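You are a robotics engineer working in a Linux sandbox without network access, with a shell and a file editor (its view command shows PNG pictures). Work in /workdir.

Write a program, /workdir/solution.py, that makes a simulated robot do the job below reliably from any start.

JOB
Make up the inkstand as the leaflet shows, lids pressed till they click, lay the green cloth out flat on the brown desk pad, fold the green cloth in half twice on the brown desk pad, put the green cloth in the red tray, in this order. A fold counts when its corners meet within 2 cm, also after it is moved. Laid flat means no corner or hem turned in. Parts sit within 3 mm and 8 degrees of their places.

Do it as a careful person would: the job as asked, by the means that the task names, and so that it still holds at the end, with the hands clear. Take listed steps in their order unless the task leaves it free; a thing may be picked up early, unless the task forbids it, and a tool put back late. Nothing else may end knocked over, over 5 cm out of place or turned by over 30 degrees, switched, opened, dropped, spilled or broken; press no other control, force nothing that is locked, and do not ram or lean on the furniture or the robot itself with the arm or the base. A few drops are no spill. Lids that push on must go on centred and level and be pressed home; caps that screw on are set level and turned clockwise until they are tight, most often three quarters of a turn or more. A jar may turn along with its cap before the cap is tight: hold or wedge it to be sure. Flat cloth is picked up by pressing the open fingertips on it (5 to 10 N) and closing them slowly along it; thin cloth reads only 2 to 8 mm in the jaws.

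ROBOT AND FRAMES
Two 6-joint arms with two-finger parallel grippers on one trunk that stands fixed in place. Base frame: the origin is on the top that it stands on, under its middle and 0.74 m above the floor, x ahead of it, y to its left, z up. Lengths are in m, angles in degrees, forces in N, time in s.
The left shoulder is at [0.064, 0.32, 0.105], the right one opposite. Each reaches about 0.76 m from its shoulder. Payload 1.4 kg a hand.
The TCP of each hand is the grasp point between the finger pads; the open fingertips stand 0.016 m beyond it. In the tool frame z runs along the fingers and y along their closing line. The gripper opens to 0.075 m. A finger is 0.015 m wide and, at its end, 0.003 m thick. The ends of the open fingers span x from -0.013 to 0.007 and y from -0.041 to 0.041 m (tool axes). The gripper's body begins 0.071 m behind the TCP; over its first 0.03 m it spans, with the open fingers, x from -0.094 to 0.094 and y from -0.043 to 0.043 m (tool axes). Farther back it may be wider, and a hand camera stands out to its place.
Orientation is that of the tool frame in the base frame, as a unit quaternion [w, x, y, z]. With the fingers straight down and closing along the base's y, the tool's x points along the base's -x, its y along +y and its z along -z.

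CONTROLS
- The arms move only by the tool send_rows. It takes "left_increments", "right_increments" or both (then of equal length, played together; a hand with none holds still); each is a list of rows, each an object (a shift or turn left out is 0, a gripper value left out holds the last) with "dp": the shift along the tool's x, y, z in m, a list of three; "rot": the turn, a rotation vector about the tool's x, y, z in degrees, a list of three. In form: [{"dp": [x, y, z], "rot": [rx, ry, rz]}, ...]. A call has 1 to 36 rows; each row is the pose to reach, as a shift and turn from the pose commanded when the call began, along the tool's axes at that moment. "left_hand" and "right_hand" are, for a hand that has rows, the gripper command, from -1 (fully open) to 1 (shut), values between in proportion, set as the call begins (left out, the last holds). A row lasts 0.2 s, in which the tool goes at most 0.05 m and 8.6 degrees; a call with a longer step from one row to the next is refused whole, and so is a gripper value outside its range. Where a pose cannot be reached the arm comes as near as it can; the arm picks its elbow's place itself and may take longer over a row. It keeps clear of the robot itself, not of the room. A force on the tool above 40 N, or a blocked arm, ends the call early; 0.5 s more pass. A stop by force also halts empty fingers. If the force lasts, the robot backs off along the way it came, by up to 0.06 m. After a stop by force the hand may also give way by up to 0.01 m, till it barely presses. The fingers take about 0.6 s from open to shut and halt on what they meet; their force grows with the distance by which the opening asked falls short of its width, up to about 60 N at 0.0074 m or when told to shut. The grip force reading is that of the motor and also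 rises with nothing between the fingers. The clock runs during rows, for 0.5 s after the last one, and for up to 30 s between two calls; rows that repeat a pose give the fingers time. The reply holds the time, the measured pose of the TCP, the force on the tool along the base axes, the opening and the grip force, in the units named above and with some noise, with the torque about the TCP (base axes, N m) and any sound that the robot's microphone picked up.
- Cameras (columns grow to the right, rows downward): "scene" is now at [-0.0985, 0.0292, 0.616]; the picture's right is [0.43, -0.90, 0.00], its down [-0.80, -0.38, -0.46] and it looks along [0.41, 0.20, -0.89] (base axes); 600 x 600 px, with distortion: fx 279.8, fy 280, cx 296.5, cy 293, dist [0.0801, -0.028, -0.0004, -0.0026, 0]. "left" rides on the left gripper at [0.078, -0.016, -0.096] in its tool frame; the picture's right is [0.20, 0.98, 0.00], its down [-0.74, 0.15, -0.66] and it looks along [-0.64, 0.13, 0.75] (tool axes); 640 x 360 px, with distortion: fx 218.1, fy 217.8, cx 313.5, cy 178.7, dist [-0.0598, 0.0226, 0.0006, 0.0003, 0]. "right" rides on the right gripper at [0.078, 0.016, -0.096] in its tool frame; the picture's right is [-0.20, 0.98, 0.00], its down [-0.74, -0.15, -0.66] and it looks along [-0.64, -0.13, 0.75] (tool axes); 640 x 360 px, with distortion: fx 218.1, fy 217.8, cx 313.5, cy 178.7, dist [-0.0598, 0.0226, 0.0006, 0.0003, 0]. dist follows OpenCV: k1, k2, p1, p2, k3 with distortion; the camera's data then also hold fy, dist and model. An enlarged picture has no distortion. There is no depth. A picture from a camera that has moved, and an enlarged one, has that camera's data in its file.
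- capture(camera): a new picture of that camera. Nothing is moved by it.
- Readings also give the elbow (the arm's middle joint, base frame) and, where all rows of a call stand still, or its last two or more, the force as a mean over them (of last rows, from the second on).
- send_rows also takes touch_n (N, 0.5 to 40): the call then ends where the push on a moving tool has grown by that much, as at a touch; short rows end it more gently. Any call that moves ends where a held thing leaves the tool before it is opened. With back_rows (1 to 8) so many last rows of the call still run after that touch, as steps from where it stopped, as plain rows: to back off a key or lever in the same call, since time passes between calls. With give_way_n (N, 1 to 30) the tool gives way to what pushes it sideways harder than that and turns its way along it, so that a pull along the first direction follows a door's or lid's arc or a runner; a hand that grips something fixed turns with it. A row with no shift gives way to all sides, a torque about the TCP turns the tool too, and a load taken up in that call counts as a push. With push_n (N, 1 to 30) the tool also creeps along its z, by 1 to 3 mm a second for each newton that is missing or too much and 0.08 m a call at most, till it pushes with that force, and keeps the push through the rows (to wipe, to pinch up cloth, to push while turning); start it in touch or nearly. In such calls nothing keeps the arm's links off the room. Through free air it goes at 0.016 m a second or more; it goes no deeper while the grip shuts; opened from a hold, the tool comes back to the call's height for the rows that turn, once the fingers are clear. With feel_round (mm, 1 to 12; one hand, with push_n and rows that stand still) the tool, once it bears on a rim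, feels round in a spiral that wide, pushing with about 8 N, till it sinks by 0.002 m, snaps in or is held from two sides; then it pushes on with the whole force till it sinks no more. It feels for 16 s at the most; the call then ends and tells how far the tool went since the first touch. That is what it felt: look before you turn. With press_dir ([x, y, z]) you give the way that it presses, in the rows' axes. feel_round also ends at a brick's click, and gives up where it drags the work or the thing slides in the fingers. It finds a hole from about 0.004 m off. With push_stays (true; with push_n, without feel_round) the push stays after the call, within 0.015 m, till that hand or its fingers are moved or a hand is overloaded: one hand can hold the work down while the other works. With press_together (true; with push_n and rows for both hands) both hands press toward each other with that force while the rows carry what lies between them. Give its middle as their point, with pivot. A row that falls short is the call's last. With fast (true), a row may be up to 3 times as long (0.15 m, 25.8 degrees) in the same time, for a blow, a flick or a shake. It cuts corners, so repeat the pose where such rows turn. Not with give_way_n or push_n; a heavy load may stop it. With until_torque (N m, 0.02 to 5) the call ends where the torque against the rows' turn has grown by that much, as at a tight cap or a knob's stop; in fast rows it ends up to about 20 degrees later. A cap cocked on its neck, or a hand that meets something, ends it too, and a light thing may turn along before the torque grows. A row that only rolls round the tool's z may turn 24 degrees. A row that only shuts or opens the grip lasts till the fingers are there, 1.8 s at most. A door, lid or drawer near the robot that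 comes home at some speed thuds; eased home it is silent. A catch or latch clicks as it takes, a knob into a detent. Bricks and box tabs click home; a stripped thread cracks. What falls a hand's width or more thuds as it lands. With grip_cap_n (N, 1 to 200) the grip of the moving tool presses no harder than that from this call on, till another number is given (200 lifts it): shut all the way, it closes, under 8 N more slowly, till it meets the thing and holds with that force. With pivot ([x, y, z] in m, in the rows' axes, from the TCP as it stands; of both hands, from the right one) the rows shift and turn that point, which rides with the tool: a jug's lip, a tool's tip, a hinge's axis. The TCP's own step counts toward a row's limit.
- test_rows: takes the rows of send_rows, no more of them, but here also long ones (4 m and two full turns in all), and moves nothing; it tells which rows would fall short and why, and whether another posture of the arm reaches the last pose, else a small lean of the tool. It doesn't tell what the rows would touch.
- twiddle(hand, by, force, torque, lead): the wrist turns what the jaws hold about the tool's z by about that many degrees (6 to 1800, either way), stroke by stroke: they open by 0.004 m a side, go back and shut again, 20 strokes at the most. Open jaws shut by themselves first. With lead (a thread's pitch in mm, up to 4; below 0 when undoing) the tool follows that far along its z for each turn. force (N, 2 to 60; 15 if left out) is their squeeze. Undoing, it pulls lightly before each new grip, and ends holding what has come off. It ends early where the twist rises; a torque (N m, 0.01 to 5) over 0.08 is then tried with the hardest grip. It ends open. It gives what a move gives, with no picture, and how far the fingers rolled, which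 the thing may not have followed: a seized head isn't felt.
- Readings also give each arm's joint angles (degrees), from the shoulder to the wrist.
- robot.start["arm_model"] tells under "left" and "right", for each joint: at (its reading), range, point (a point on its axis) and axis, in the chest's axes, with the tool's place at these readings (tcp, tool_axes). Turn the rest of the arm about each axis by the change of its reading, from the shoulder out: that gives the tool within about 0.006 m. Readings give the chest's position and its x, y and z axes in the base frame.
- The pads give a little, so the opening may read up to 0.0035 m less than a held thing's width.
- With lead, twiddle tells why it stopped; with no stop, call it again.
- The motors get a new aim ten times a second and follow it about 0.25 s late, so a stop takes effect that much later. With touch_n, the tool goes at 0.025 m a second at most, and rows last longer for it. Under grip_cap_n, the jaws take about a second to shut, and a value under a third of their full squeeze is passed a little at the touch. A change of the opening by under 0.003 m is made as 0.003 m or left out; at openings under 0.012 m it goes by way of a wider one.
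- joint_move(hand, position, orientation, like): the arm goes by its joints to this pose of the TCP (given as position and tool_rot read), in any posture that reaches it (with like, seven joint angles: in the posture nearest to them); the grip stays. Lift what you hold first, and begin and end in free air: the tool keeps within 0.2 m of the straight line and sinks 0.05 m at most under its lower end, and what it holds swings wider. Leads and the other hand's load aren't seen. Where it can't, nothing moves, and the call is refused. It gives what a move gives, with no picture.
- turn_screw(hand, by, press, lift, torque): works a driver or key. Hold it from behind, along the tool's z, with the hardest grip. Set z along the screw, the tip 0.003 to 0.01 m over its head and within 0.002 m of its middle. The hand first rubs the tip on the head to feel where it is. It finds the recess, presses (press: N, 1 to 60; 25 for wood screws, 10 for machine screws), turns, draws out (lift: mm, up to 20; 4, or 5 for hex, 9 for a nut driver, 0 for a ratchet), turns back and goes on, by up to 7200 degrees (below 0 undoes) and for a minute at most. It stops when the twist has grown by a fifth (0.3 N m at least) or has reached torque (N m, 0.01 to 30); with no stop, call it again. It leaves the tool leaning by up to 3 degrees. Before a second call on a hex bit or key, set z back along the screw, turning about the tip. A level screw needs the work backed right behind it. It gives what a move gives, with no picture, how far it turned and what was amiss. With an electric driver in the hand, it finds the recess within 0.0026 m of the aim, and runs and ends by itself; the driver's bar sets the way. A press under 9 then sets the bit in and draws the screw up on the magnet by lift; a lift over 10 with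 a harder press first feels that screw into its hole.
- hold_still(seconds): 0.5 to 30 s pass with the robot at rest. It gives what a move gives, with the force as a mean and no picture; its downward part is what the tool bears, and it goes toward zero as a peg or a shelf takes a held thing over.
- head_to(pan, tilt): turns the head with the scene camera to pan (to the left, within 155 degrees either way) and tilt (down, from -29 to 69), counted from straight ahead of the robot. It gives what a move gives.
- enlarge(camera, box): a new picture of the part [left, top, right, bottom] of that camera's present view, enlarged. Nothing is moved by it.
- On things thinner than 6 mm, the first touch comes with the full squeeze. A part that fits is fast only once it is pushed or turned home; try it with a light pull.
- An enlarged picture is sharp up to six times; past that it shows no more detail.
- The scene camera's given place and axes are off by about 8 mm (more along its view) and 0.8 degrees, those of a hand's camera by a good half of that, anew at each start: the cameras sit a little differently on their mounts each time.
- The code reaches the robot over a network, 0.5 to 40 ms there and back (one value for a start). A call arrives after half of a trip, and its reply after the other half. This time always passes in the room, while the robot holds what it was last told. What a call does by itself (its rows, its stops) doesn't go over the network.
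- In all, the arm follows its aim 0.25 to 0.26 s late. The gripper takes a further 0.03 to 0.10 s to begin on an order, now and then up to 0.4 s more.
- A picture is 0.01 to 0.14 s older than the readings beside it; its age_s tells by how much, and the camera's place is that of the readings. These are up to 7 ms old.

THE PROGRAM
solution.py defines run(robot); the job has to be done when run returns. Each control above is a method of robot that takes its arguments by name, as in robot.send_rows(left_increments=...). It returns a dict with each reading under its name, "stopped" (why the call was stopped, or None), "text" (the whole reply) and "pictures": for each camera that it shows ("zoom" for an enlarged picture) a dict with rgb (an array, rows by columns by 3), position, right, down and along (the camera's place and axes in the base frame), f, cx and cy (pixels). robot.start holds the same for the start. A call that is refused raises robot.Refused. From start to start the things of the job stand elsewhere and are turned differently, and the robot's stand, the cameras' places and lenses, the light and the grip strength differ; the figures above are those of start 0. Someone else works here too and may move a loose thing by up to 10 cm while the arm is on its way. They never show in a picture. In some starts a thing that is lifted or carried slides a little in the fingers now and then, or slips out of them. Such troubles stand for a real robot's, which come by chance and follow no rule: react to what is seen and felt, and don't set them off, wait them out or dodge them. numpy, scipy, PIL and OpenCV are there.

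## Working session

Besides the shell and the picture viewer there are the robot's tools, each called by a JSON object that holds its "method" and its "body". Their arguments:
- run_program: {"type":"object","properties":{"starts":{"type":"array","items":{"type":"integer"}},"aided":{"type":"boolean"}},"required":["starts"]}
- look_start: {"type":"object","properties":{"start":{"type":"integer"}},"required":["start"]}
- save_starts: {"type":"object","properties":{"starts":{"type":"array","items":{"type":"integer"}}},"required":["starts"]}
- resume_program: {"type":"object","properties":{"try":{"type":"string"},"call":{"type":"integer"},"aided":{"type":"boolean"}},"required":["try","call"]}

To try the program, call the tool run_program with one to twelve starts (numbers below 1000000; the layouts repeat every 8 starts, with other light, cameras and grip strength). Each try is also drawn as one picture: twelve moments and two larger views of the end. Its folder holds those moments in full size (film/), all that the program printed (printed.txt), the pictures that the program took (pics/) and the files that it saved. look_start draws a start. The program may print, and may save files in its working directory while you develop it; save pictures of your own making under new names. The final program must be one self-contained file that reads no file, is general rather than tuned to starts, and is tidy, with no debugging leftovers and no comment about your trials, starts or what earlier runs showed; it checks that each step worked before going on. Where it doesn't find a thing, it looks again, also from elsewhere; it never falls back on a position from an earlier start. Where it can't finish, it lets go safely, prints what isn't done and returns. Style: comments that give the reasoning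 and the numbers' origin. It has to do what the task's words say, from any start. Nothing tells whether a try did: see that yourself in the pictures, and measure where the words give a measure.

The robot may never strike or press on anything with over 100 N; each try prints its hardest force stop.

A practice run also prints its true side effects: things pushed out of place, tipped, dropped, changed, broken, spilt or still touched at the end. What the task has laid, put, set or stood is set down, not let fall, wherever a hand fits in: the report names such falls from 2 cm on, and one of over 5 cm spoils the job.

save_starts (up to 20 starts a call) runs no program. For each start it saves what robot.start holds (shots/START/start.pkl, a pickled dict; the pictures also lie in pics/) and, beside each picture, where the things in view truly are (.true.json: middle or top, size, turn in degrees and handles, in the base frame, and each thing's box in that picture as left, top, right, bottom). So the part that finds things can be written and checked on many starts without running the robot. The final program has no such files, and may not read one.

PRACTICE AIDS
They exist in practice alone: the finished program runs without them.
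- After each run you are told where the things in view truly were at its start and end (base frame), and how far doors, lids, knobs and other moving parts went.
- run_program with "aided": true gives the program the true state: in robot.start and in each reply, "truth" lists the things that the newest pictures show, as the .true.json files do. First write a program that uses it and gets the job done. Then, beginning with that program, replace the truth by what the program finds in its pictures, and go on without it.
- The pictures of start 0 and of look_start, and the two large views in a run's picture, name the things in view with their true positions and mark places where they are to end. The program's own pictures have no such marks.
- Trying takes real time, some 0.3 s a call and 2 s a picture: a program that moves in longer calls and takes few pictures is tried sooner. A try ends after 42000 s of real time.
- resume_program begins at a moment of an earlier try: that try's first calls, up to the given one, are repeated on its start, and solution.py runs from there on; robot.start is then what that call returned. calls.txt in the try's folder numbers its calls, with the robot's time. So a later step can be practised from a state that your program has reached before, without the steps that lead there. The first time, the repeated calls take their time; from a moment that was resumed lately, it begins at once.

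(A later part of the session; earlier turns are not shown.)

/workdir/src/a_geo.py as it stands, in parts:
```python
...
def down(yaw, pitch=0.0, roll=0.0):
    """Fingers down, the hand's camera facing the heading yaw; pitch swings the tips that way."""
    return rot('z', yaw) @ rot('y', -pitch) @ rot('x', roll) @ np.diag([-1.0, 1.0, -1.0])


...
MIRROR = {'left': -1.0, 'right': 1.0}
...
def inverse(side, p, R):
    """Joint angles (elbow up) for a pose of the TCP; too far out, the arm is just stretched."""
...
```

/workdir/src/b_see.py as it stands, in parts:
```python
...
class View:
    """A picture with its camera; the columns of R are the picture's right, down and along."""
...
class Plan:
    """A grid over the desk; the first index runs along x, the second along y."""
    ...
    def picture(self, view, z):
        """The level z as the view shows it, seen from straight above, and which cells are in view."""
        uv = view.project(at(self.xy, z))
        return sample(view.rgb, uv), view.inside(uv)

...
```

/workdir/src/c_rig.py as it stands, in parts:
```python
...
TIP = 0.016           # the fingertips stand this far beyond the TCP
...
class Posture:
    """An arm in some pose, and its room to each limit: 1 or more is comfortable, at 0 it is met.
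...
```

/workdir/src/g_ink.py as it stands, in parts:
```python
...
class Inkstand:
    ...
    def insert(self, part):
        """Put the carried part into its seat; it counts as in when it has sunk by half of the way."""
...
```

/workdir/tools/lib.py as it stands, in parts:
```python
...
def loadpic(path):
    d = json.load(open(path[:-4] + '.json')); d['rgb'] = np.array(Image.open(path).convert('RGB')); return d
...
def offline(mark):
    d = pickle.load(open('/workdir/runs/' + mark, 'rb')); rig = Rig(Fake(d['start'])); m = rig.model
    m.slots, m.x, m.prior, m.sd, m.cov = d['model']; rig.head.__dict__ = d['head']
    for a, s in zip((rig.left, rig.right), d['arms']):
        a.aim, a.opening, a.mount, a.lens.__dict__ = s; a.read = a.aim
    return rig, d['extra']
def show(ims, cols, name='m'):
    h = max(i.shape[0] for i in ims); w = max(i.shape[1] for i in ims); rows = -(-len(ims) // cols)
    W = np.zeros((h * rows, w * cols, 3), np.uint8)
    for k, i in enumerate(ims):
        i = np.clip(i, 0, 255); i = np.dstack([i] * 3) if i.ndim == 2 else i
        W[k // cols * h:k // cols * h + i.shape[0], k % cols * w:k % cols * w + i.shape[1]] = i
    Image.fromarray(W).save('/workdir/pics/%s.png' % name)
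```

```bash
cd /workdir; ls runs | tail -40
```

```text
038_start0
039_start0
040_start0
041_start0
042_start0
042_start1
042_start2
042_start3
042_start4
042_start5
042_start6
042_start7
043_start0
044_start0
045_start0
046_start3
047_start3
048_start3
049_start0
049_start1
049_start2
049_start3
049_start4
049_start5
049_start6
049_start7
050_start0
051_start0
052_start0
053_start0
054_start0
055_start0
056_start0
057_start0
058_start0
059_start0
060_start0
061_start0
062_start0
063_start0
```

```bash
cd /workdir && cat /tmp/t2.py; cat tools/lib.py; cat src/a_geo.py | sed -n 1,228p
```

```text
import sys; sys.path.insert(0, '/workdir/tools')
from lib import *
rig, _ = offline('041_start0/mark_strip.pkl'); L, R = rig.left, rig.right
def scoop(pt, head, s, tilt, o=0.04):
    Rm = down(head - 90 * s, 0, s * tilt)
    assert Rm[:2, 2] @ toward(head) > 0.3
    low = -np.sign(Rm[2, 1])
    return pt - Rm @ [-0.001, low * (o / 2 + 0.003), TIP], Rm
for phi in (15, 30, 45, 60, 75, 90):
  for c in ((0.25, 0.16), (0.25, 0.10)):
    v = toward(phi); N = np.array(c) + 0.085 * v; M = np.array(c) - 0.085 * v
    f = lambda a, P, h: [[round(Posture(a, scoop(at(P, 0), h, s, t), 0.04).room.min(), 1) for t in (40, 50, 60, 70)] for s in (1, -1)]
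    print(phi, c, f(L, N, phi + 180), f(R, M, phi))
print('edge')
for z in (0.16, 0.05):
  print([[[round(Posture(a, scoop(np.array([0.48, y, z]), h, s, t, 0), 0.0).room.min(), 1) for t in (40, 50, 60, 70)] for s in (1, -1)] for a, y, h in ((L, 0.2, -90), (R, 0.07, 90))])
import glob, os, pickle, json, sys
os.makedirs('/tmp/w', exist_ok=True); os.chdir('/tmp/w')
for f in sorted(glob.glob('/workdir/src/[a-y]_*.py')) + ['/workdir/src/dbg.py']:
    exec(compile(open(f).read(), f, 'exec'))
def loadpic(path):
    d = json.load(open(path[:-4] + '.json')); d['rgb'] = np.array(Image.open(path).convert('RGB')); return d
class Fake:
    Refused = Exception
    def __init__(s, start): s.start = start
def offline(mark):
    d = pickle.load(open('/workdir/runs/' + mark, 'rb')); rig = Rig(Fake(d['start'])); m = rig.model
    m.slots, m.x, m.prior, m.sd, m.cov = d['model']; rig.head.__dict__ = d['head']
    for a, s in zip((rig.left, rig.right), d['arms']):
        a.aim, a.opening, a.mount, a.lens.__dict__ = s; a.read = a.aim
    return rig, d['extra']
def show(ims, cols, name='m'):
    h = max(i.shape[0] for i in ims); w = max(i.shape[1] for i in ims); rows = -(-len(ims) // cols)
    W = np.zeros((h * rows, w * cols, 3), np.uint8)
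    for k, i in enumerate(ims):
        i = np.clip(i, 0, 255); i = np.dstack([i] * 3) if i.ndim == 2 else i
        W[k // cols * h:k // cols * h + i.shape[0], k % cols * w:k % cols * w + i.shape[1]] = i
    Image.fromarray(W).save('/workdir/pics/%s.png' % name)
import copy
import functools

import cv2
import numpy as np
from scipy import ndimage
from scipy.spatial.distance import cdist
from scipy.spatial.transform import Rotation


class Trouble(Exception):
    """A step has not gone as it should."""


# ---------------------------------------------------------------- geometry

UP = np.array([0.0, 0.0, 1.0])


def rot(axis, degrees):
    c, s = np.cos(np.radians(degrees)), np.sin(np.radians(degrees))
    if axis == 'x':
        return np.array([[1, 0, 0], [0, c, -s], [0, s, c]])
    if axis == 'y':
        return np.array([[c, 0, s], [0, 1, 0], [-s, 0, c]])
    return np.array([[c, -s, 0], [s, c, 0], [0, 0, 1]])


def turn(vector):
    return Rotation.from_rotvec(np.array(vector, float), degrees=True).as_matrix()


def turn_of(R):
    return Rotation.from_matrix(R).as_rotvec(degrees=True)


def wrap(angle, period=360.0):
    return (angle + period / 2) % period - period / 2


def length(v):
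    return np.linalg.norm(v, axis=-1)


def unit(v):
    return v / np.maximum(length(v), 1e-12)[..., None]


def heading(v):
    return float(np.degrees(np.arctan2(v[1], v[0])))


def toward(degrees):
    return np.array([np.cos(np.radians(degrees)), np.sin(np.radians(degrees))])


def at(xy, z):
    """Points of the desk's plane, raised to the height z."""
    xy = np.asarray(xy, float)[..., :2]
    return np.concatenate([xy, np.broadcast_to(z, xy.shape[:-1])[..., None]], -1)


def down(yaw, pitch=0.0, roll=0.0):
    """Fingers down, the hand's camera facing the heading yaw; pitch swings the tips that way."""
    return rot('z', yaw) @ rot('y', -pitch) @ rot('x', roll) @ np.diag([-1.0, 1.0, -1.0])


def pose_of(where):
    """The pose (p, R) of a place, which is (x, y, yaw) and may go on with z and tilts about x and y."""
    x, y, yaw, z, *tilts = np.r_[where, 0, 0, 0][:6]
    return np.array([x, y, z]), turn([*tilts, 0]) @ rot('z', yaw)


def placed(points, where):
    """Points given in a thing's own axes, for the thing standing at this place."""
    p, R = pose_of(where)
    return np.asarray(points, float) @ R.T + p


# -------------------------------------------------------------- kinematics

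# Link sizes and ranges as robot.start['arm_model'] gives them; its third joint does not move.
FOOT = {'left': np.array([0.06, 0.30, 0.105]), 'right': np.array([0.06, -0.30, 0.105])}
SHOULDER_OUT, UPPER_ARM, FOREARM, WRIST = 0.02, 0.264, np.array([0.245, 0.0, 0.06]), 0.074
TCP_FROM_WRIST = np.array([0.044, 0.0, 0.1663])
RANGES = np.array([[-148, 173], [-88, 118], [2, 175], [-88, 88], [2, 178], [-118, 118]], float)
ELBOW_STRAIGHT = np.degrees(np.arctan2(FOREARM[2], FOREARM[0]))
MIRROR = {'left': -1.0, 'right': 1.0}


def forward(side, q):
    """Pose (p, R) of the TCP at the joint angles q."""
    m = MIRROR[side]
    R = rot('z', m * q[0])
    p = FOOT[side] + R[:, 0] * SHOULDER_OUT
    for angle, link in ((q[1], [0, 0, UPPER_ARM]), (q[2] - 90, FOREARM), (q[3], [WRIST, 0, 0])):
        R = R @ rot('y', angle)
        p = p + R @ link
    R = R @ rot('z', m * (90 - q[4])) @ rot('x', m * q[5]) @ rot('y', 90)
    return p + R @ TCP_FROM_WRIST, R


def inverse(side, p, R):
    """Joint angles (elbow up) for a pose of the TCP; too far out, the arm is just stretched."""
    m = MIRROR[side]
    wrist = p - R @ TCP_FROM_WRIST - FOOT[side]
    azimuth = heading(wrist)
    R = rot('z', -azimuth) @ R
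    swing = np.degrees(np.arcsin(np.clip(R[1, 2], -1, 1)))
    pitch = wrap(heading([R[0, 2], -R[2, 2]]) - 90) + 90
    out = length(wrist[:2]) - SHOULDER_OUT - WRIST * np.cos(np.radians(pitch))
    up = wrist[2] + WRIST * np.sin(np.radians(pitch))
    span, fore = np.hypot(out, up), length(FOREARM)
    bend = np.arccos(np.clip((span ** 2 - UPPER_ARM ** 2 - fore ** 2) / (2 * UPPER_ARM * fore), -1, 1))
    lift = np.arccos(np.clip((span ** 2 + UPPER_ARM ** 2 - fore ** 2) / (2 * UPPER_ARM * span), -1, 1))
    shoulder, elbow = np.degrees(np.arctan2(out, up) - lift), np.degrees(bend) + ELBOW_STRAIGHT
    roll = heading(((rot('y', pitch) @ rot('z', swing)).T @ R[:, 1])[1:])
    return np.array([m * azimuth, shoulder, elbow, pitch - shoulder - elbow + 90, 90 - m * swing, m * roll])


def chain(a, b, n):
    """A row of n balls (x, y, z, radius) from the ball a to the ball b."""
    return np.add(a, np.outer(np.arange(n) / max(n - 1, 1), np.subtract(b, a)))


def gap(balls, others):
    """The least distance between two sets of balls."""
    return (cdist(balls[:, :3], others[:, :3]) - balls[:, 3:] - others[:, 3]).min() if len(others) else 1.0


def carried(balls, pose):
    """Balls that are given in the tool's axes, for the tool in this pose."""
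    return np.c_[balls[:, :3] @ pose[1].T + pose[0], balls[:, 3]]


@functools.lru_cache(None)
def hand_balls(side, opening):
    """Balls that fill the gripper and its camera, laid over their pictures from the head."""
    camera_y, jaw = MIRROR[side] * 0.016, opening / 2
    balls = [chain([0.078, camera_y, -0.096, 0.020], [0.078, camera_y, -0.096, 0.020], 1),
             chain([0.055, camera_y, -0.108, 0.010], [0.0, 0.0, -0.135, 0.010], 4),
             chain([-0.044, 0, -0.115, 0.036], [-0.044, 0, -0.175, 0.042], 3)]
    for s in (-1, 1):
        balls += [chain([-0.005, s * 0.028, -0.086, 0.017], [-0.080, s * 0.028, -0.086, 0.017], 5),
                  chain([0.001, s * (jaw + 0.003), 0.004, 0.005], [-0.004, s * (jaw + 0.014), -0.055, 0.014], 6),
                  chain([-0.012, s * (jaw + 0.003), -0.016, 0.004], [-0.045, s * (jaw + 0.008), -0.062, 0.010], 4)]
    return np.concatenate(balls)


def link_balls(side, p, R):
    """Balls that fill an arm: first its foot and upper arm, then its forearm and wrist.

    They are as wide as the room that the robot keeps clear of itself, as test_rows tells it.
    """
    q, (x, y, _) = inverse(side, p, R), FOOT[side]
    plane = rot('z', MIRROR[side] * q[0])
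    shoulder = FOOT[side] + plane[:, 0] * SHOULDER_OUT
    elbow = shoulder + plane @ rot('y', q[1]) @ [0, 0, UPPER_ARM]
    wrist = elbow + plane @ rot('y', q[1] + q[2] - 90) @ FOREARM
    return (np.r_[chain([x, y - 0.075, 0.03, 0.043], [x, y + 0.075, 0.03, 0.043], 7),
                  chain([x, y, 0.02, 0.06], [x, y, 0.08, 0.064], 3), chain([*shoulder, 0.046], [*elbow, 0.040], 9)],
            np.r_[chain([*elbow, 0.062], [*wrist, 0.056], 8),
                  chain([*wrist, 0.056], [*(p - R @ TCP_FROM_WRIST), 0.056], 3)])


# ----------------------------------------------------------- least squares

def jacobian(function, x, steps):
    base = function(x)
    return base, np.stack([(function(x + step) - base) / step.sum() for step in np.diag(steps)], -1)


def descend(misfit, x):
    """The nearest least-squares minimum of a function of some angles (degrees)."""
    for _ in range(25):
        r, J = jacobian(misfit, x, np.full(len(x), 0.2))
        step = -np.linalg.lstsq(J, r, rcond=None)[0]
        step *= min(1, 15 / max(length(step), 1e-9))
        step = min((step * share for share in (1, 0.4, 0.15, 0.05, 0)), key=lambda step: length(misfit(x + step)))
        x = x + step
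        if length(step) < 0.1:
            break
    return x


class Estimate:
    """Named groups of unknowns with priors, fitted to all observations by robust Gauss-Newton."""

    def __init__(self):
        self.slots, self.terms = {}, []
        self.x, self.prior, self.sd, self.cov = np.zeros(0), np.zeros(0), np.zeros(0), np.zeros((0, 0))

    def add(self, name, value, sd):
        old, sd = len(self.x), np.asarray(sd, float)
        value = np.broadcast_to(value, sd.shape)
        self.slots[name] = np.arange(old, old + len(sd))
        self.x, self.prior, self.sd = np.r_[self.x, value], np.r_[self.prior, value], np.r_[self.sd, sd]
        cov = np.diag(self.sd ** 2)
        cov[:old, :old] = self.cov
        self.cov = cov

    def __getitem__(self, name):
        return self.x[self.slots[name]]

    def index(self, names):
        return np.concatenate([self.slots[name] for name in names])

    def belief(self, names):
        i = self.index(names)
        return self.x[i], self.cov[np.ix_(i, i)]

    def observe(self, names, residual):
        """Take in one more observation; residual gives its misfit in standard deviations."""
        self.terms.append((self.index(names), residual))
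        for _ in range(12):
            H, g = np.diag(self.sd ** -2), (self.x - self.prior) * self.sd ** -2
            for i, term in self.terms:
                r, J = jacobian(term, self.x[i], self.sd[i] * 1e-3)
                weight = 1 / (1 + (r / max(1.5, 2 * np.median(np.abs(r)))) ** 2)
                H[np.ix_(i, i)] += J.T @ (J * weight[:, None])
                g[i] += J.T @ (r * weight)
            self.cov = np.linalg.inv(H)
            step = self.cov @ g
            self.x = self.x - step
            if np.abs(step / self.sd).max() < 0.01:
                break
```

View /workdir/start0/pics/000_scene.png

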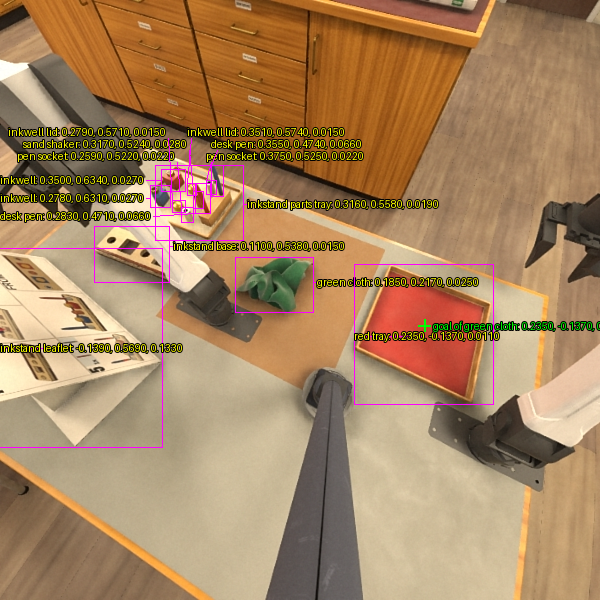

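```bash
cd /workdir && cat > /tmp/t3.py <<'E'
import sys; sys.path.insert(0, '/workdir/tools')
from lib import *
rig, _ = offline('059_start0/mark_turned.pkl'); L, R = rig.left, rig.right
def scoop(arm, pt, tilt, o, pitch=0, yaw=0):
    Rm = down(yaw, pitch, MIRROR[arm.side] * tilt)
    low = -np.sign(Rm[2, 1])
    return pt - Rm @ [0.007, low * (o / 2 + 0.003), TIP], Rm
for a, ys in ((L, (0.19, 0.25, 0.36)), (R, (0.02, 0.06, 0.10))):
  for y in ys:
    for tilt in (35, 45, 55):
        out = []
        for pitch in (-15, 0, 15):
            P = Posture(a, scoop(a, np.array([0.449, y, -0.03]), tilt, 0.075, pitch), 0.075)
            out.append((round(P.room.min(), 1), int(P.room.argmin())))
        print(a.side, y, tilt, out, inverse(a.side, *scoop(a, np.array([0.449, y, -0.03]), tilt, 0.075)).round())
print('carry')
for a, y in ((L, 0.21), (R, 0.09)):
  for x, z in ((0.46, 0.33), (0.48, 0.25), (0.35, 0.15), (0.25, 0.12), (0.2, 0.12), (0.16, 0.08), (0.4, 0.01)):
    print(a.side, x, z, [[round(Posture(a, scoop(a, np.array([x, y, z]), t, 0, p), 0).room.min(), 1) for p in (0, 30, 60)] for t in (30, 50, 70)])
# table edge in the head picture
ims = []
for s in (0, 1, 3, 6):
    v = View(loadpic('/workdir/shots/%d/pics/000_scene.png' % s)); pl = Plan((0.36, -0.05), (0.52, 0.45), 0.001)
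    ims.append(pl.picture(v, 0.0)[0])
show([i[::-1, ::-1] for i in ims], 2)
E
python3 /tmp/t3.py; cat src/b_see.py src/d_cal.py
```

```text
left 0.19 35 [(0.4, 3), (3.8, 3), (4.4, 8)] [ 5. 43. 80. 54. 55.  6.]
left 0.19 45 [(0.6, 3), (3.4, 8), (3.4, 8)] [ 1. 44. 81. 53. 45.  2.]
left 0.19 55 [(-0.3, 8), (2.2, 8), (2.3, 8)] [-2. 47. 81. 55. 35. -4.]
left 0.25 35 [(-0.4, 3), (3.0, 3), (4.4, 8)] [-3. 44. 78. 60. 55. -3.]
left 0.25 45 [(-0.6, 3), (2.6, 3), (3.4, 8)] [-7. 47. 76. 63. 45. -9.]
left 0.25 55 [(-1.2, 3), (1.9, 3), (2.3, 8)] [-10.  52.  72.  69.  36. -17.]
left 0.36 35 [(-3.0, 3), (1.1, 3), (4.0, 3)] [-17.  52.  64.  75.  57. -20.]
left 0.36 45 [(-3.5, 3), (-0.1, 3), (2.7, 3)] [-20.  58.  56.  84.  48. -27.]
left 0.36 55 [(-4.6, 6), (-1.8, 3), (0.8, 3)] [-23.  67.  44.  98.  41. -36.]
right 0.02 35 [(-1.9, 6), (4.4, 8), (4.4, 8)] [29. 54. 61. 46. 60. 35.]
right 0.02 45 [(0.9, 8), (3.4, 8), (3.4, 8)] [27. 50. 72. 34. 51. 35.]
right 0.02 55 [(-0.3, 8), (2.2, 8), (2.3, 8)] [24. 48. 81. 21. 41. 38.]
right 0.06 35 [(-3.9, 6), (3.5, 6), (4.4, 8)] [33. 60. 49. 49. 61. 39.]
right 0.06 45 [(0.9, 8), (3.4, 8), (3.4, 8)] [31. 54. 65. 34. 52. 40.]
right 0.06 55 [(-0.3, 8), (2.2, 8), (2.3, 8)] [28. 51. 76. 19. 44. 43.]
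right 0.1 35 [(-6.1, 6), (1.2, 6), (4.4, 8)] [37. 71. 29. 58. 63. 42.]
right 0.1 45 [(-2.3, 6), (3.4, 8), (3.4, 8)] [34. 60. 54. 36. 54. 44.]
right 0.1 55 [(-0.3, 8), (2.2, 8), (2.3, 8)] [32. 55. 69. 19. 46. 47.]
carry
left 0.46 0.33 [[-16.1, -5.8, 5.1], [-13.6, -5.1, 3.9], [-11.3, -6.6, 1.1]]
left 0.48 0.25 [[-11.1, 0.7, 7.3], [-9.1, 0.4, 3.9], [-7.8, -3.1, 1.2]]
left 0.35 0.15 [[0.4, 4.6, 4.3], [0.3, 4.1, 3.5], [-1.1, 1.2, 1.0]]
left 0.25 0.12 [[1.6, 2.3, -0.0], [1.3, 1.4, 0.3], [-0.3, 0.4, -0.2]]
left 0.2 0.12 [[1.4, 0.7, -1.8], [0.5, -1.1, -2.5], [-1.0, -1.6, -2.2]]
left 0.16 0.08 [[0.2, -1.0, -3.4], [-2.0, -2.9, -3.9], [-3.4, -4.0, -3.9]]
left 0.4 0.01 [[3.6, 4.7, -1.8], [3.4, 2.9, -2.8], [0.4, 0.3, -4.3]]
right 0.46 0.33 [[-21.0, -11.7, 1.9], [-13.4, -5.8, 4.5], [-4.4, 1.2, 5.3]]
right 0.48 0.25 [[-16.4, -6.1, 5.8], [-9.0, 0.8, 7.1], [0.7, 4.6, 5.6]]
right 0.35 0.15 [[2.5, 6.7, 7.6], [6.2, 8.4, 6.3], [4.4, 5.8, 5.9]]
right 0.25 0.12 [[5.0, 7.6, 5.7], [6.9, 6.2, 4.3], [5.3, 4.6, 3.5]]
right 0.2 0.12 [[5.5, 4.7, 2.8], [6.6, 4.3, 2.8], [4.3, 3.7, 2.8]]
right 0.16 0.08 [[5.0, 1.9, 0.1], [4.0, 1.1, -0.5], [3.0, 1.4, 0.3]]
right 0.4 0.01 [[5.1, 4.7, -1.8], [3.9, 2.9, -2.8], [0.4, 0.3, -4.3]]
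# ---------------------------------------------------------------- pictures

class View:
    """A picture with its camera; the columns of R are the picture's right, down and along."""

    def __init__(self, picture):
        self.rgb = np.asarray(picture['rgb'], np.float32)
        self.size = np.array(self.rgb.shape[1::-1])
        u, _, v = np.linalg.svd(np.array([picture['right'], picture['down'], picture['along']], float).T)
        self.p, self.R = np.array(picture['position'], float), u @ v
        self.f = np.array([picture['f'], picture.get('fy', picture['f'])], float)
        self.c = np.array([picture['cx'], picture['cy']], float) - 0.5  # count from pixel centres
        self.dist = np.array(picture.get('dist', np.zeros(5)), float)
        self.lens = np.zeros(3)  # errors of the given lens data: scale, and centre in radians

    def moved(self, p, R, lens=None):
        view = copy.copy(self)
        view.p, view.R, view.lens = p, R, self.lens if lens is None else lens
        return view

    def pixels(self, D):
        """Pixels of points that are given in the camera's own axes."""
        xy = D[..., :2] / np.maximum(D[..., 2:], 0.005) * (1 + self.lens[0]) + self.lens[1:]
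        if self.dist.any():
            k1, k2, p1, p2, _ = self.dist
            x, y = xy[..., 0], xy[..., 1]
            r2 = np.minimum(x * x + y * y, 3.5)  # the polynomial holds only within the picture
            s = 1 + k1 * r2 + k2 * r2 * r2
            xy = np.stack([x * s + 2 * p1 * x * y + p2 * (r2 + 2 * x * x),
                           y * s + p1 * (r2 + 2 * y * y) + 2 * p2 * x * y], -1)
        return xy * self.f + self.c

    def project(self, points):
        return self.pixels((np.asarray(points, float) - self.p) @ self.R)

    def rays(self, uv):
        uv = np.asarray(uv, float)
        D = at((uv - self.c) / self.f, 1.0)
        for _ in range(8 if self.dist.any() else 2):
            D[..., :2] += (uv - self.pixels(D)) / self.f
        return unit(D) @ self.R.T

    def on_level(self, uv, z):
        """Where the rays through these pixels come down to the height z."""
        d = self.rays(uv)
        return self.p + d * ((z - self.p[2]) / np.minimum(d[..., 2], -1e-3))[..., None]

    def inside(self, uv, border=3):
        return ((uv > border) & (uv < self.size - 1 - border)).all(-1)


def sample(image, uv):
    """Bilinear lookup of an image at an array of pixels."""
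    flat = np.clip(np.asarray(uv, np.float32).reshape(-1, 2), -1e4, 1e4)
    table = np.pad(flat, ((0, -len(flat) % 1024), (0, 0))).reshape(-1, 1024, 2)
    out = cv2.remap(image, table, None, cv2.INTER_LINEAR, borderMode=cv2.BORDER_REPLICATE)
    return out.reshape((-1,) + image.shape[2:])[:len(flat)].reshape(np.shape(uv)[:-1] + image.shape[2:])


def blur(image, sigma):
    return cv2.GaussianBlur(np.asarray(image, np.float32), (0, 0), sigma)


def hues(view, sigma=1.2):
    """Logarithms of red and blue over green, which shade and exposure leave nearly alone."""
    logs = np.log(blur(view.rgb, sigma) + 3)
    return np.ascontiguousarray(logs[..., [0, 2]] - logs[..., 1:2])


def commonest(values, width):
    """The middle of the densest cluster among some points."""
    values = values[::1 + len(values) // 800]
    near = cdist(values, values) < width
    return values[near[near.sum(1).argmax()]].mean(0)


def grown(mask, pixels):
    return cv2.distanceTransform((~mask).astype(np.uint8), cv2.DIST_L2, 5) <= pixels


def opened(mask, pixels):
    """A mask without its parts that are thinner than twice this many pixels."""
    return grown(~grown(~mask, pixels), pixels)


def largest(mask, weight):
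    labels, count = ndimage.label(mask)
    return labels == 1 + np.argmax(np.bincount(labels.ravel(), weight.ravel())[1:]) if count else mask


def silhouette(view, points):
    """The pixels that the convex hull of these points covers."""
    mask, uv = np.zeros(view.rgb.shape[:2], np.uint8), view.project(points).reshape(-1, 2)
    cv2.fillConvexPoly(mask, cv2.convexHull(np.round(np.clip(uv, -9999, 9999)).astype(np.int32)), 1)
    return mask > 0


class Plan:
    """A grid over the desk; the first index runs along x, the second along y."""

    def __init__(self, low, high, cell):
        self.low, self.cell = np.array(low, float), cell
        self.xy = np.stack(np.meshgrid(*(np.arange(a, b, cell) for a, b in zip(low, high)), indexing='ij'), -1)

    def picture(self, view, z):
        """The level z as the view shows it, seen from straight above, and which cells are in view."""
        uv = view.project(at(self.xy, z))
        return sample(view.rgb, uv), view.inside(uv)

    def pixel(self, xy):
        return ((np.asarray(xy)[..., :2] - self.low) / self.cell)[..., ::-1]

    def place(self, pixel):
        return np.asarray(pixel, float)[..., ::-1] * self.cell + self.low


# An outline is an array (n, 2, 3) of edge elements: a point and one a hair further along the edge.
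# Seen from above, the surface that the outline belongs to lies on its left.

def segment(a, b, n):
    a, b = np.asarray(a, float), np.asarray(b, float)
    points = a + (b - a) * ((np.arange(n) + 1) / (n + 1))[:, None]
    return np.stack([points, points + unit(b - a) * 1e-4], 1)


def polygon(corners, n):
    return np.concatenate([segment(a, b, n) for a, b in zip(corners, np.roll(corners, -1, 0))])


def rectangle(x, y, z, size_x, size_y):
    return at(np.array([[-1, -1], [1, -1], [1, 1], [-1, 1]]) * [size_x / 2, size_y / 2] + [x, y], z)


def arc(x, y, z, radius, n, start=0.0, sweep=360.0):
    a = np.radians(start + sweep * (np.arange(n) + 0.5) / n)[:, None] + np.sign(sweep) * np.array([0, 1e-3])
    return at(np.stack([x + radius * np.cos(a), y + radius * np.sin(a)], -1), z)


def lathe(*profile):
    """Points on a round body whose profile is given as (radius, height) in mm."""
    return np.concatenate([arc(0, 0, z / 1000, radius / 1000, 48)[:, 0] for radius, z in profile])


def contour(body, uv, n):
    """The outline of a convex body, given as points together with their pixels in some picture."""
    hull = cv2.convexHull(uv.astype(np.float32), clockwise=True, returnPoints=False).ravel()
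    hull = np.r_[hull, hull[0]]
    way = np.r_[0, np.cumsum(length(np.diff(uv[hull], axis=0)))]
    stops = way[-1] * ((np.arange(n)[:, None] + [0.5, 0.501]) / n)
    return np.stack([np.interp(stops, way, part) for part in body[hull].T], -1)


def normals(elements):
    """Unit vectors toward the left of edge elements in a picture."""
    t = unit(elements[..., 1, :] - elements[..., 0, :])
    return np.stack([t[..., 1], -t[..., 0]], -1)


def contrast(change, tint):
    """A change of colour as one number: along the tint, or its size where the tint is zero."""
    return (change * tint).sum(-1) + 0.6 * length(change) * (length(tint) == 0)


def find_edges(view, elements, tint, reach, least):
    """Search across each element for its edge: the points, their normals and which were found."""
    n = normals(elements)
    s = np.arange(-reach - 1.5, reach + 1.51, 0.5)
    lines = elements[:, 0, None] + n[:, None] * s[:, None]
    along = n[:, None, ::-1] * [1, -1]
    # Lens blur mixes light, not grey values, so edges are located in squared values; the
    # logarithm then makes their strength independent of shadow and exposure.
    light = np.mean([sample(view.rgb, lines + k * along) for k in (-2, -1, 0, 1, 2)], 0) ** 2 + 100
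    light = ndimage.gaussian_filter1d(light, 1.5, axis=1, mode='nearest')
    level = ndimage.uniform_filter1d(light, 41, axis=1, mode='nearest')
    rise = contrast((light[:, 2:] - light[:, :-2]) / (2 * level[:, 1:-1]), tint[..., None, :])
    s = s[1:-1]
    peak = np.zeros_like(rise)
    peak[:, 1:-1] = np.where((rise[:, 1:-1] >= rise[:, 2:]) & (rise[:, 1:-1] >= rise[:, :-2]), rise[:, 1:-1], 0)
    k = np.clip(np.argmax(peak * np.exp(-(s / reach) ** 2), 1), 1, len(s) - 2)
    i = np.arange(len(k))
    a, b, c = rise[i, k - 1], rise[i, k], rise[i, k + 1]
    offset = s[k] + 0.5 * np.clip(0.5 * (a - c) / np.minimum(a - 2 * b + c, -1e-9), -1, 1)
    points = elements[:, 0] + n * offset[:, None]
    return points, n, (peak[i, k] > least) & view.inside(points)


class EdgeFit:
    """Lays an outline that depends on some unknowns onto the edges of a picture.

    outline(x) gives the edge elements in pixels; x0 and cov say what is known of x beforehand.
    hidden is an image that is 1 where something else is known to be in front.
    """

    def __init__(self, view, outline, x0, cov, tint, hidden, strong):
        self.view, self.outline, self.tint, self.hidden, self.strong = view, outline, tint, hidden, strong
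        values, vectors = np.linalg.eigh(cov)
        self.x0, self.root = np.array(x0, float), vectors * np.sqrt(np.maximum(values, 1e-18))
        z = self.search()
        for reach in (6.0, 3.5, 2.5, 2.5):
            z = self.refine(z, reach)
        self.x, self.surprise = self.x0 + self.root @ z, float(length(z))
        self.found &= np.abs(self.misfit(self.x, True)) < 1.0
        self.count = int(self.found.sum())
        self.share = self.count / max(self.visible(outline(self.x)[:, 0]).sum(), 1)

    def visible(self, uv):
        return self.view.inside(uv) & (sample(self.hidden, uv) < 0.5)

    def search(self):
        """Random search from coarse to fine, in units of the prior's standard deviations."""
        rng = np.random.default_rng(0)
        z, scale = np.zeros(len(self.x0)), 1.3
        while True:
            elements, J = jacobian(lambda w: self.outline(self.x0 + self.root @ w), z, np.full(len(z), 0.01))
            near = np.flatnonzero(self.view.inside(elements[:, 0], -40))
            if len(near) < 8:
                return z
            near = near[::1 + len(near) // 160]
            elements, J = elements[near], J[near, 0]
            spread = scale * np.median(np.sqrt((J ** 2).sum((1, 2))))
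            if spread < 2.5:
                return z
            soft = min(max(spread / 7, 1.0), 8.0)
            image, across = np.log(blur(self.view.rgb, soft) + 10), normals(elements) * 1.5 * soft
            tries = z + scale * rng.normal(size=(2500, len(z))) * (np.arange(2500) > 0)[:, None]
            uv = elements[:, 0] + ((tries - z) @ J.reshape(-1, len(z)).T).reshape(len(tries), -1, 2)
            tint = self.tint if self.tint.ndim == 1 else self.tint[near]
            rise = np.tanh(contrast(sample(image, uv + across) - sample(image, uv - across), tint) / self.strong)
            seen = self.visible(uv)
            score = (rise * seen).sum(1) / np.maximum(seen.sum(1), 0.8 * np.median(seen.sum(1)) + 1)
            # Keep only the part of the step that shows in the picture.
            flat, best = J.reshape(-1, len(z)), tries[score.argmax()]
            z = np.linalg.solve(flat.T @ flat + np.eye(len(z)) * len(flat) * (soft / 8) ** 2, flat.T @ (flat @ best))
            scale *= 0.45

    def refine(self, z, reach):
        elements = self.outline(self.x0 + self.root @ z)
        self.points, self.across, self.found = find_edges(self.view, elements, self.tint, reach, self.strong / 10)
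        self.found &= self.visible(self.points)
        for _ in range(3):
            r, J = jacobian(lambda w: self.misfit(self.x0 + self.root @ w), z, np.full(len(z), 0.001))
            weight = 1 / (1 + (r / (reach / 5)) ** 2) / 0.5 ** 2  # an edge is good to half a pixel
            self.information = J.T @ (J * weight[:, None]) + np.eye(len(z))
            z = z - np.linalg.solve(self.information, J.T @ (r * weight) + z)
        return z

    def misfit(self, x, everywhere=False):
        """Pixels between the outline and the edges found."""
        r = ((self.outline(x)[:, 0] - self.points) * self.across).sum(1)
        return r if everywhere else r[self.found]


def locate(view, outline, z, tint, strong, plan, yaws):
    """Search a plan for a level outline at the height z: its (x, y, yaw) and a score up to 1."""
    image, seen = plan.picture(view, z)
    image = contrast(np.log(blur(image, 1.0) + 10), tint).astype(np.float32)
    slope = np.dstack(np.gradient(image)) * 3 / strong
    size = np.maximum(length(slope), 1e-6)
    slope = (slope * (np.tanh(size) / size * seen)[..., None]).astype(np.float32)
    half = int(length(outline[:, 0, :2]).max() / plan.cell) + 2
    slope = np.pad(slope, ((half, half), (half, half), (0, 0)))
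    best = (-1.0, None)
    for yaw in yaws:
        turned = placed(outline, (0, 0, yaw))[..., :2]
        cells = np.round(turned[:, 0] / plan.cell).astype(int) + half
        kernel = np.zeros((2 * half + 1, 2 * half + 1, 2), np.float32)
        np.add.at(kernel, (cells[:, 0], cells[:, 1]), -normals(turned) / len(cells))
        score = cv2.matchTemplate(slope, kernel, cv2.TM_CCORR)
        cell = np.unravel_index(score.argmax(), score.shape)
        if score[cell] > best[0]:
            best = (float(score[cell]), np.r_[plan.xy[cell], yaw])
    return best[1], best[0]


# ------------------------------------------------------------ calibration

DESK = Plan((-0.10, -0.42), (0.50, 0.82), 0.004)  # all of the desk that lies before the arms
PAD_SIDE = 0.42
PAD_OUTLINE = polygon(rectangle(0, 0, 0.0003, PAD_SIDE, PAD_SIDE), 70)
BROWN = np.array([1.0, -0.6, -0.4])  # the pad against the grey desk, in logarithms of red, green, blue


def find_fingertips(shown, gone, local):
    """Pixels of the two open fingertips: what is dark in one picture and not in the other."""
    a, b = (blur(view.rgb[..., 0], 0.8) ** 2 + 1 for view in (shown, gone))
    b *= np.median(a / b)
    dark = a < 0.35 * b
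    if dark.sum() < 500:
        return None
    cover = cv2.resize((b - a) / np.maximum(b - np.median(a[dark]), 900), None, fx=3, fy=3, interpolation=cv2.INTER_CUBIC)
    labels, count = ndimage.label(ndimage.binary_opening(cover > 0.5, iterations=3))
    if count < 2:
        return None
    tips = []
    for label in 1 + np.argsort(np.bincount(labels.ravel())[1:])[-2:]:
        rays = local.rays((np.argwhere(labels == label)[:, ::-1] + 0.5) / 3 - 0.5)
        points = local.p - rays * (local.p[0] / rays[:, :1])  # on the plane of the two fingers
        end = points[:, 2].max()
        tips.append([0.0, points[points[:, 2] > end - 0.0015, 1].mean(), end])
    tips = np.array(sorted(tips, key=lambda tip: tip[1]))
    plausible = abs(tips[0, 2] - tips[1, 2]) < 0.003 and 0.06 < tips[1, 1] - tips[0, 1] < 0.1
    return local.project(tips) if plausible else None


def learn_fingertips(arm):
    """Tie the hand's camera to its fingers. The hand must be open over a bright, plain ground."""
    around = np.array([[x, y, z] for x in (-0.004, 0.016) for y in (-0.052, 0.052) for z in (0.0, 0.03)])
    arm.grip(FULL_OPENING)
    shown = arm.look(around)
    arm.grip(0.004)
    gone = arm.look(around)
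    arm.grip(FULL_OPENING)
    pixels = find_fingertips(shown, gone, arm.from_tool(shown))
    if pixels is None:
        return False
    # Where a finger's outline ends, measured against cameras calibrated by turning the wrist.
    tips = np.array([[0.0056, s * (shown.width / 2 + 0.00155), TIP] for s in (-1, 1)])
    arm.rig.model.observe(arm.unknowns[1:], lambda x: (arm.from_tool(shown, x).project(tips) - pixels).ravel() / 0.5)
    return True


def pad_alone(view, where, hidden):
    """A copy of a view with only the pad left on bare desk, and the mask of what hides its edge.

    The wooden rims of desk and trays have the pad's tint, only stronger, and would catch the outline.
    """
    hue = hues(view)
    inner = view.project(placed(at(Plan((-0.2, -0.2), (0.2, 0.2), 0.005).xy, 0.0), where))
    inner = inner[view.inside(inner) & (sample(hidden, inner) == 0)]
    if len(inner) < 100:
        return view, np.ones_like(hidden)
    pad = opened((length(hue - commonest(sample(hue, inner), 0.04)) < 0.08) & (hidden == 0), 2.5)
    labels = ndimage.label(pad)[0]
    pad &= np.isin(labels, labels[opened(pad, 6)])
    ring = grown(pad, 8) & ~grown(pad, 3) & (view.rgb[..., 1] > np.median(view.rgb[pad, 1]))
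    desk = length(hue - commonest(hue[ring], 0.04)) < 0.12
    on_edge = opened(~pad & ~desk, 2.5) & grown(pad, 3)
    alone = copy.copy(view)
    alone.rgb = np.where(grown(pad, 5)[..., None], view.rgb, np.median(view.rgb[ring & desk], 0))
    return alone, np.maximum(hidden, grown(on_edge, 4))


def learn_from(arm, marks):
    """Fit the arm's errors to one more picture of things of known shape; marks: (name, outline, tint, strong)."""
    model, view = arm.rig.model, arm.look()
    play = 'play %d' % len(model.slots)
    model.add(play, 0.0, PLAY_SD)
    used = False
    for name, outline, tint, strong in marks:
        names = arm.unknowns + [play, name]
        shown, hidden = view, arm.fingers_in(view)
        if name == 'pad':
            shown, hidden = pad_alone(view, model['pad'], hidden)
        fit = EdgeFit(shown, lambda x, o=outline: arm.camera(view, x).project(placed(o, x[27:])),
                      *model.belief(names), tint, hidden, strong)
        DEBUG_FIT('learn ' + name, fit)
        if fit.count >= 40 and fit.share > 0.45 and fit.surprise < 7:
            model.observe(names, lambda x, f=fit: f.misfit(x) / 0.5)
            used = True
    return used


def learn_pad(rig):
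    """Find the desk pad from the head and fit the head camera to its square."""
    where, score = locate(rig.look(), PAD_OUTLINE, 0.0, BROWN, 0.15, DESK, np.arange(-45, 45, 1.5))
    if score < 0.25:
        return False
    view = rig.look(placed(rectangle(0, 0, 0, PAD_SIDE, PAD_SIDE), where), 12)
    sd = [0.015, 0.015, 2.0]
    shown, hidden = pad_alone(view, where, np.zeros(view.rgb.shape[:2], np.float32))
    fit = EdgeFit(shown, lambda x: rig.head_camera(view, x).project(placed(PAD_OUTLINE, x[9:])),
                  np.r_[np.zeros(9), where], np.diag(np.r_[HEAD_CAMERA_SD, sd] ** 2), BROWN, hidden, 0.15)
    DEBUG_FIT('pad %.2f' % score, fit)
    if fit.share < 0.5:
        return False
    rig.model.add('pad', fit.x[9:], sd)
    rig.model.observe(['head camera', 'pad'], lambda x: fit.misfit(x) / 0.5)
    return True


PAD_MARK = ('pad', PAD_OUTLINE, BROWN, 0.15)
```

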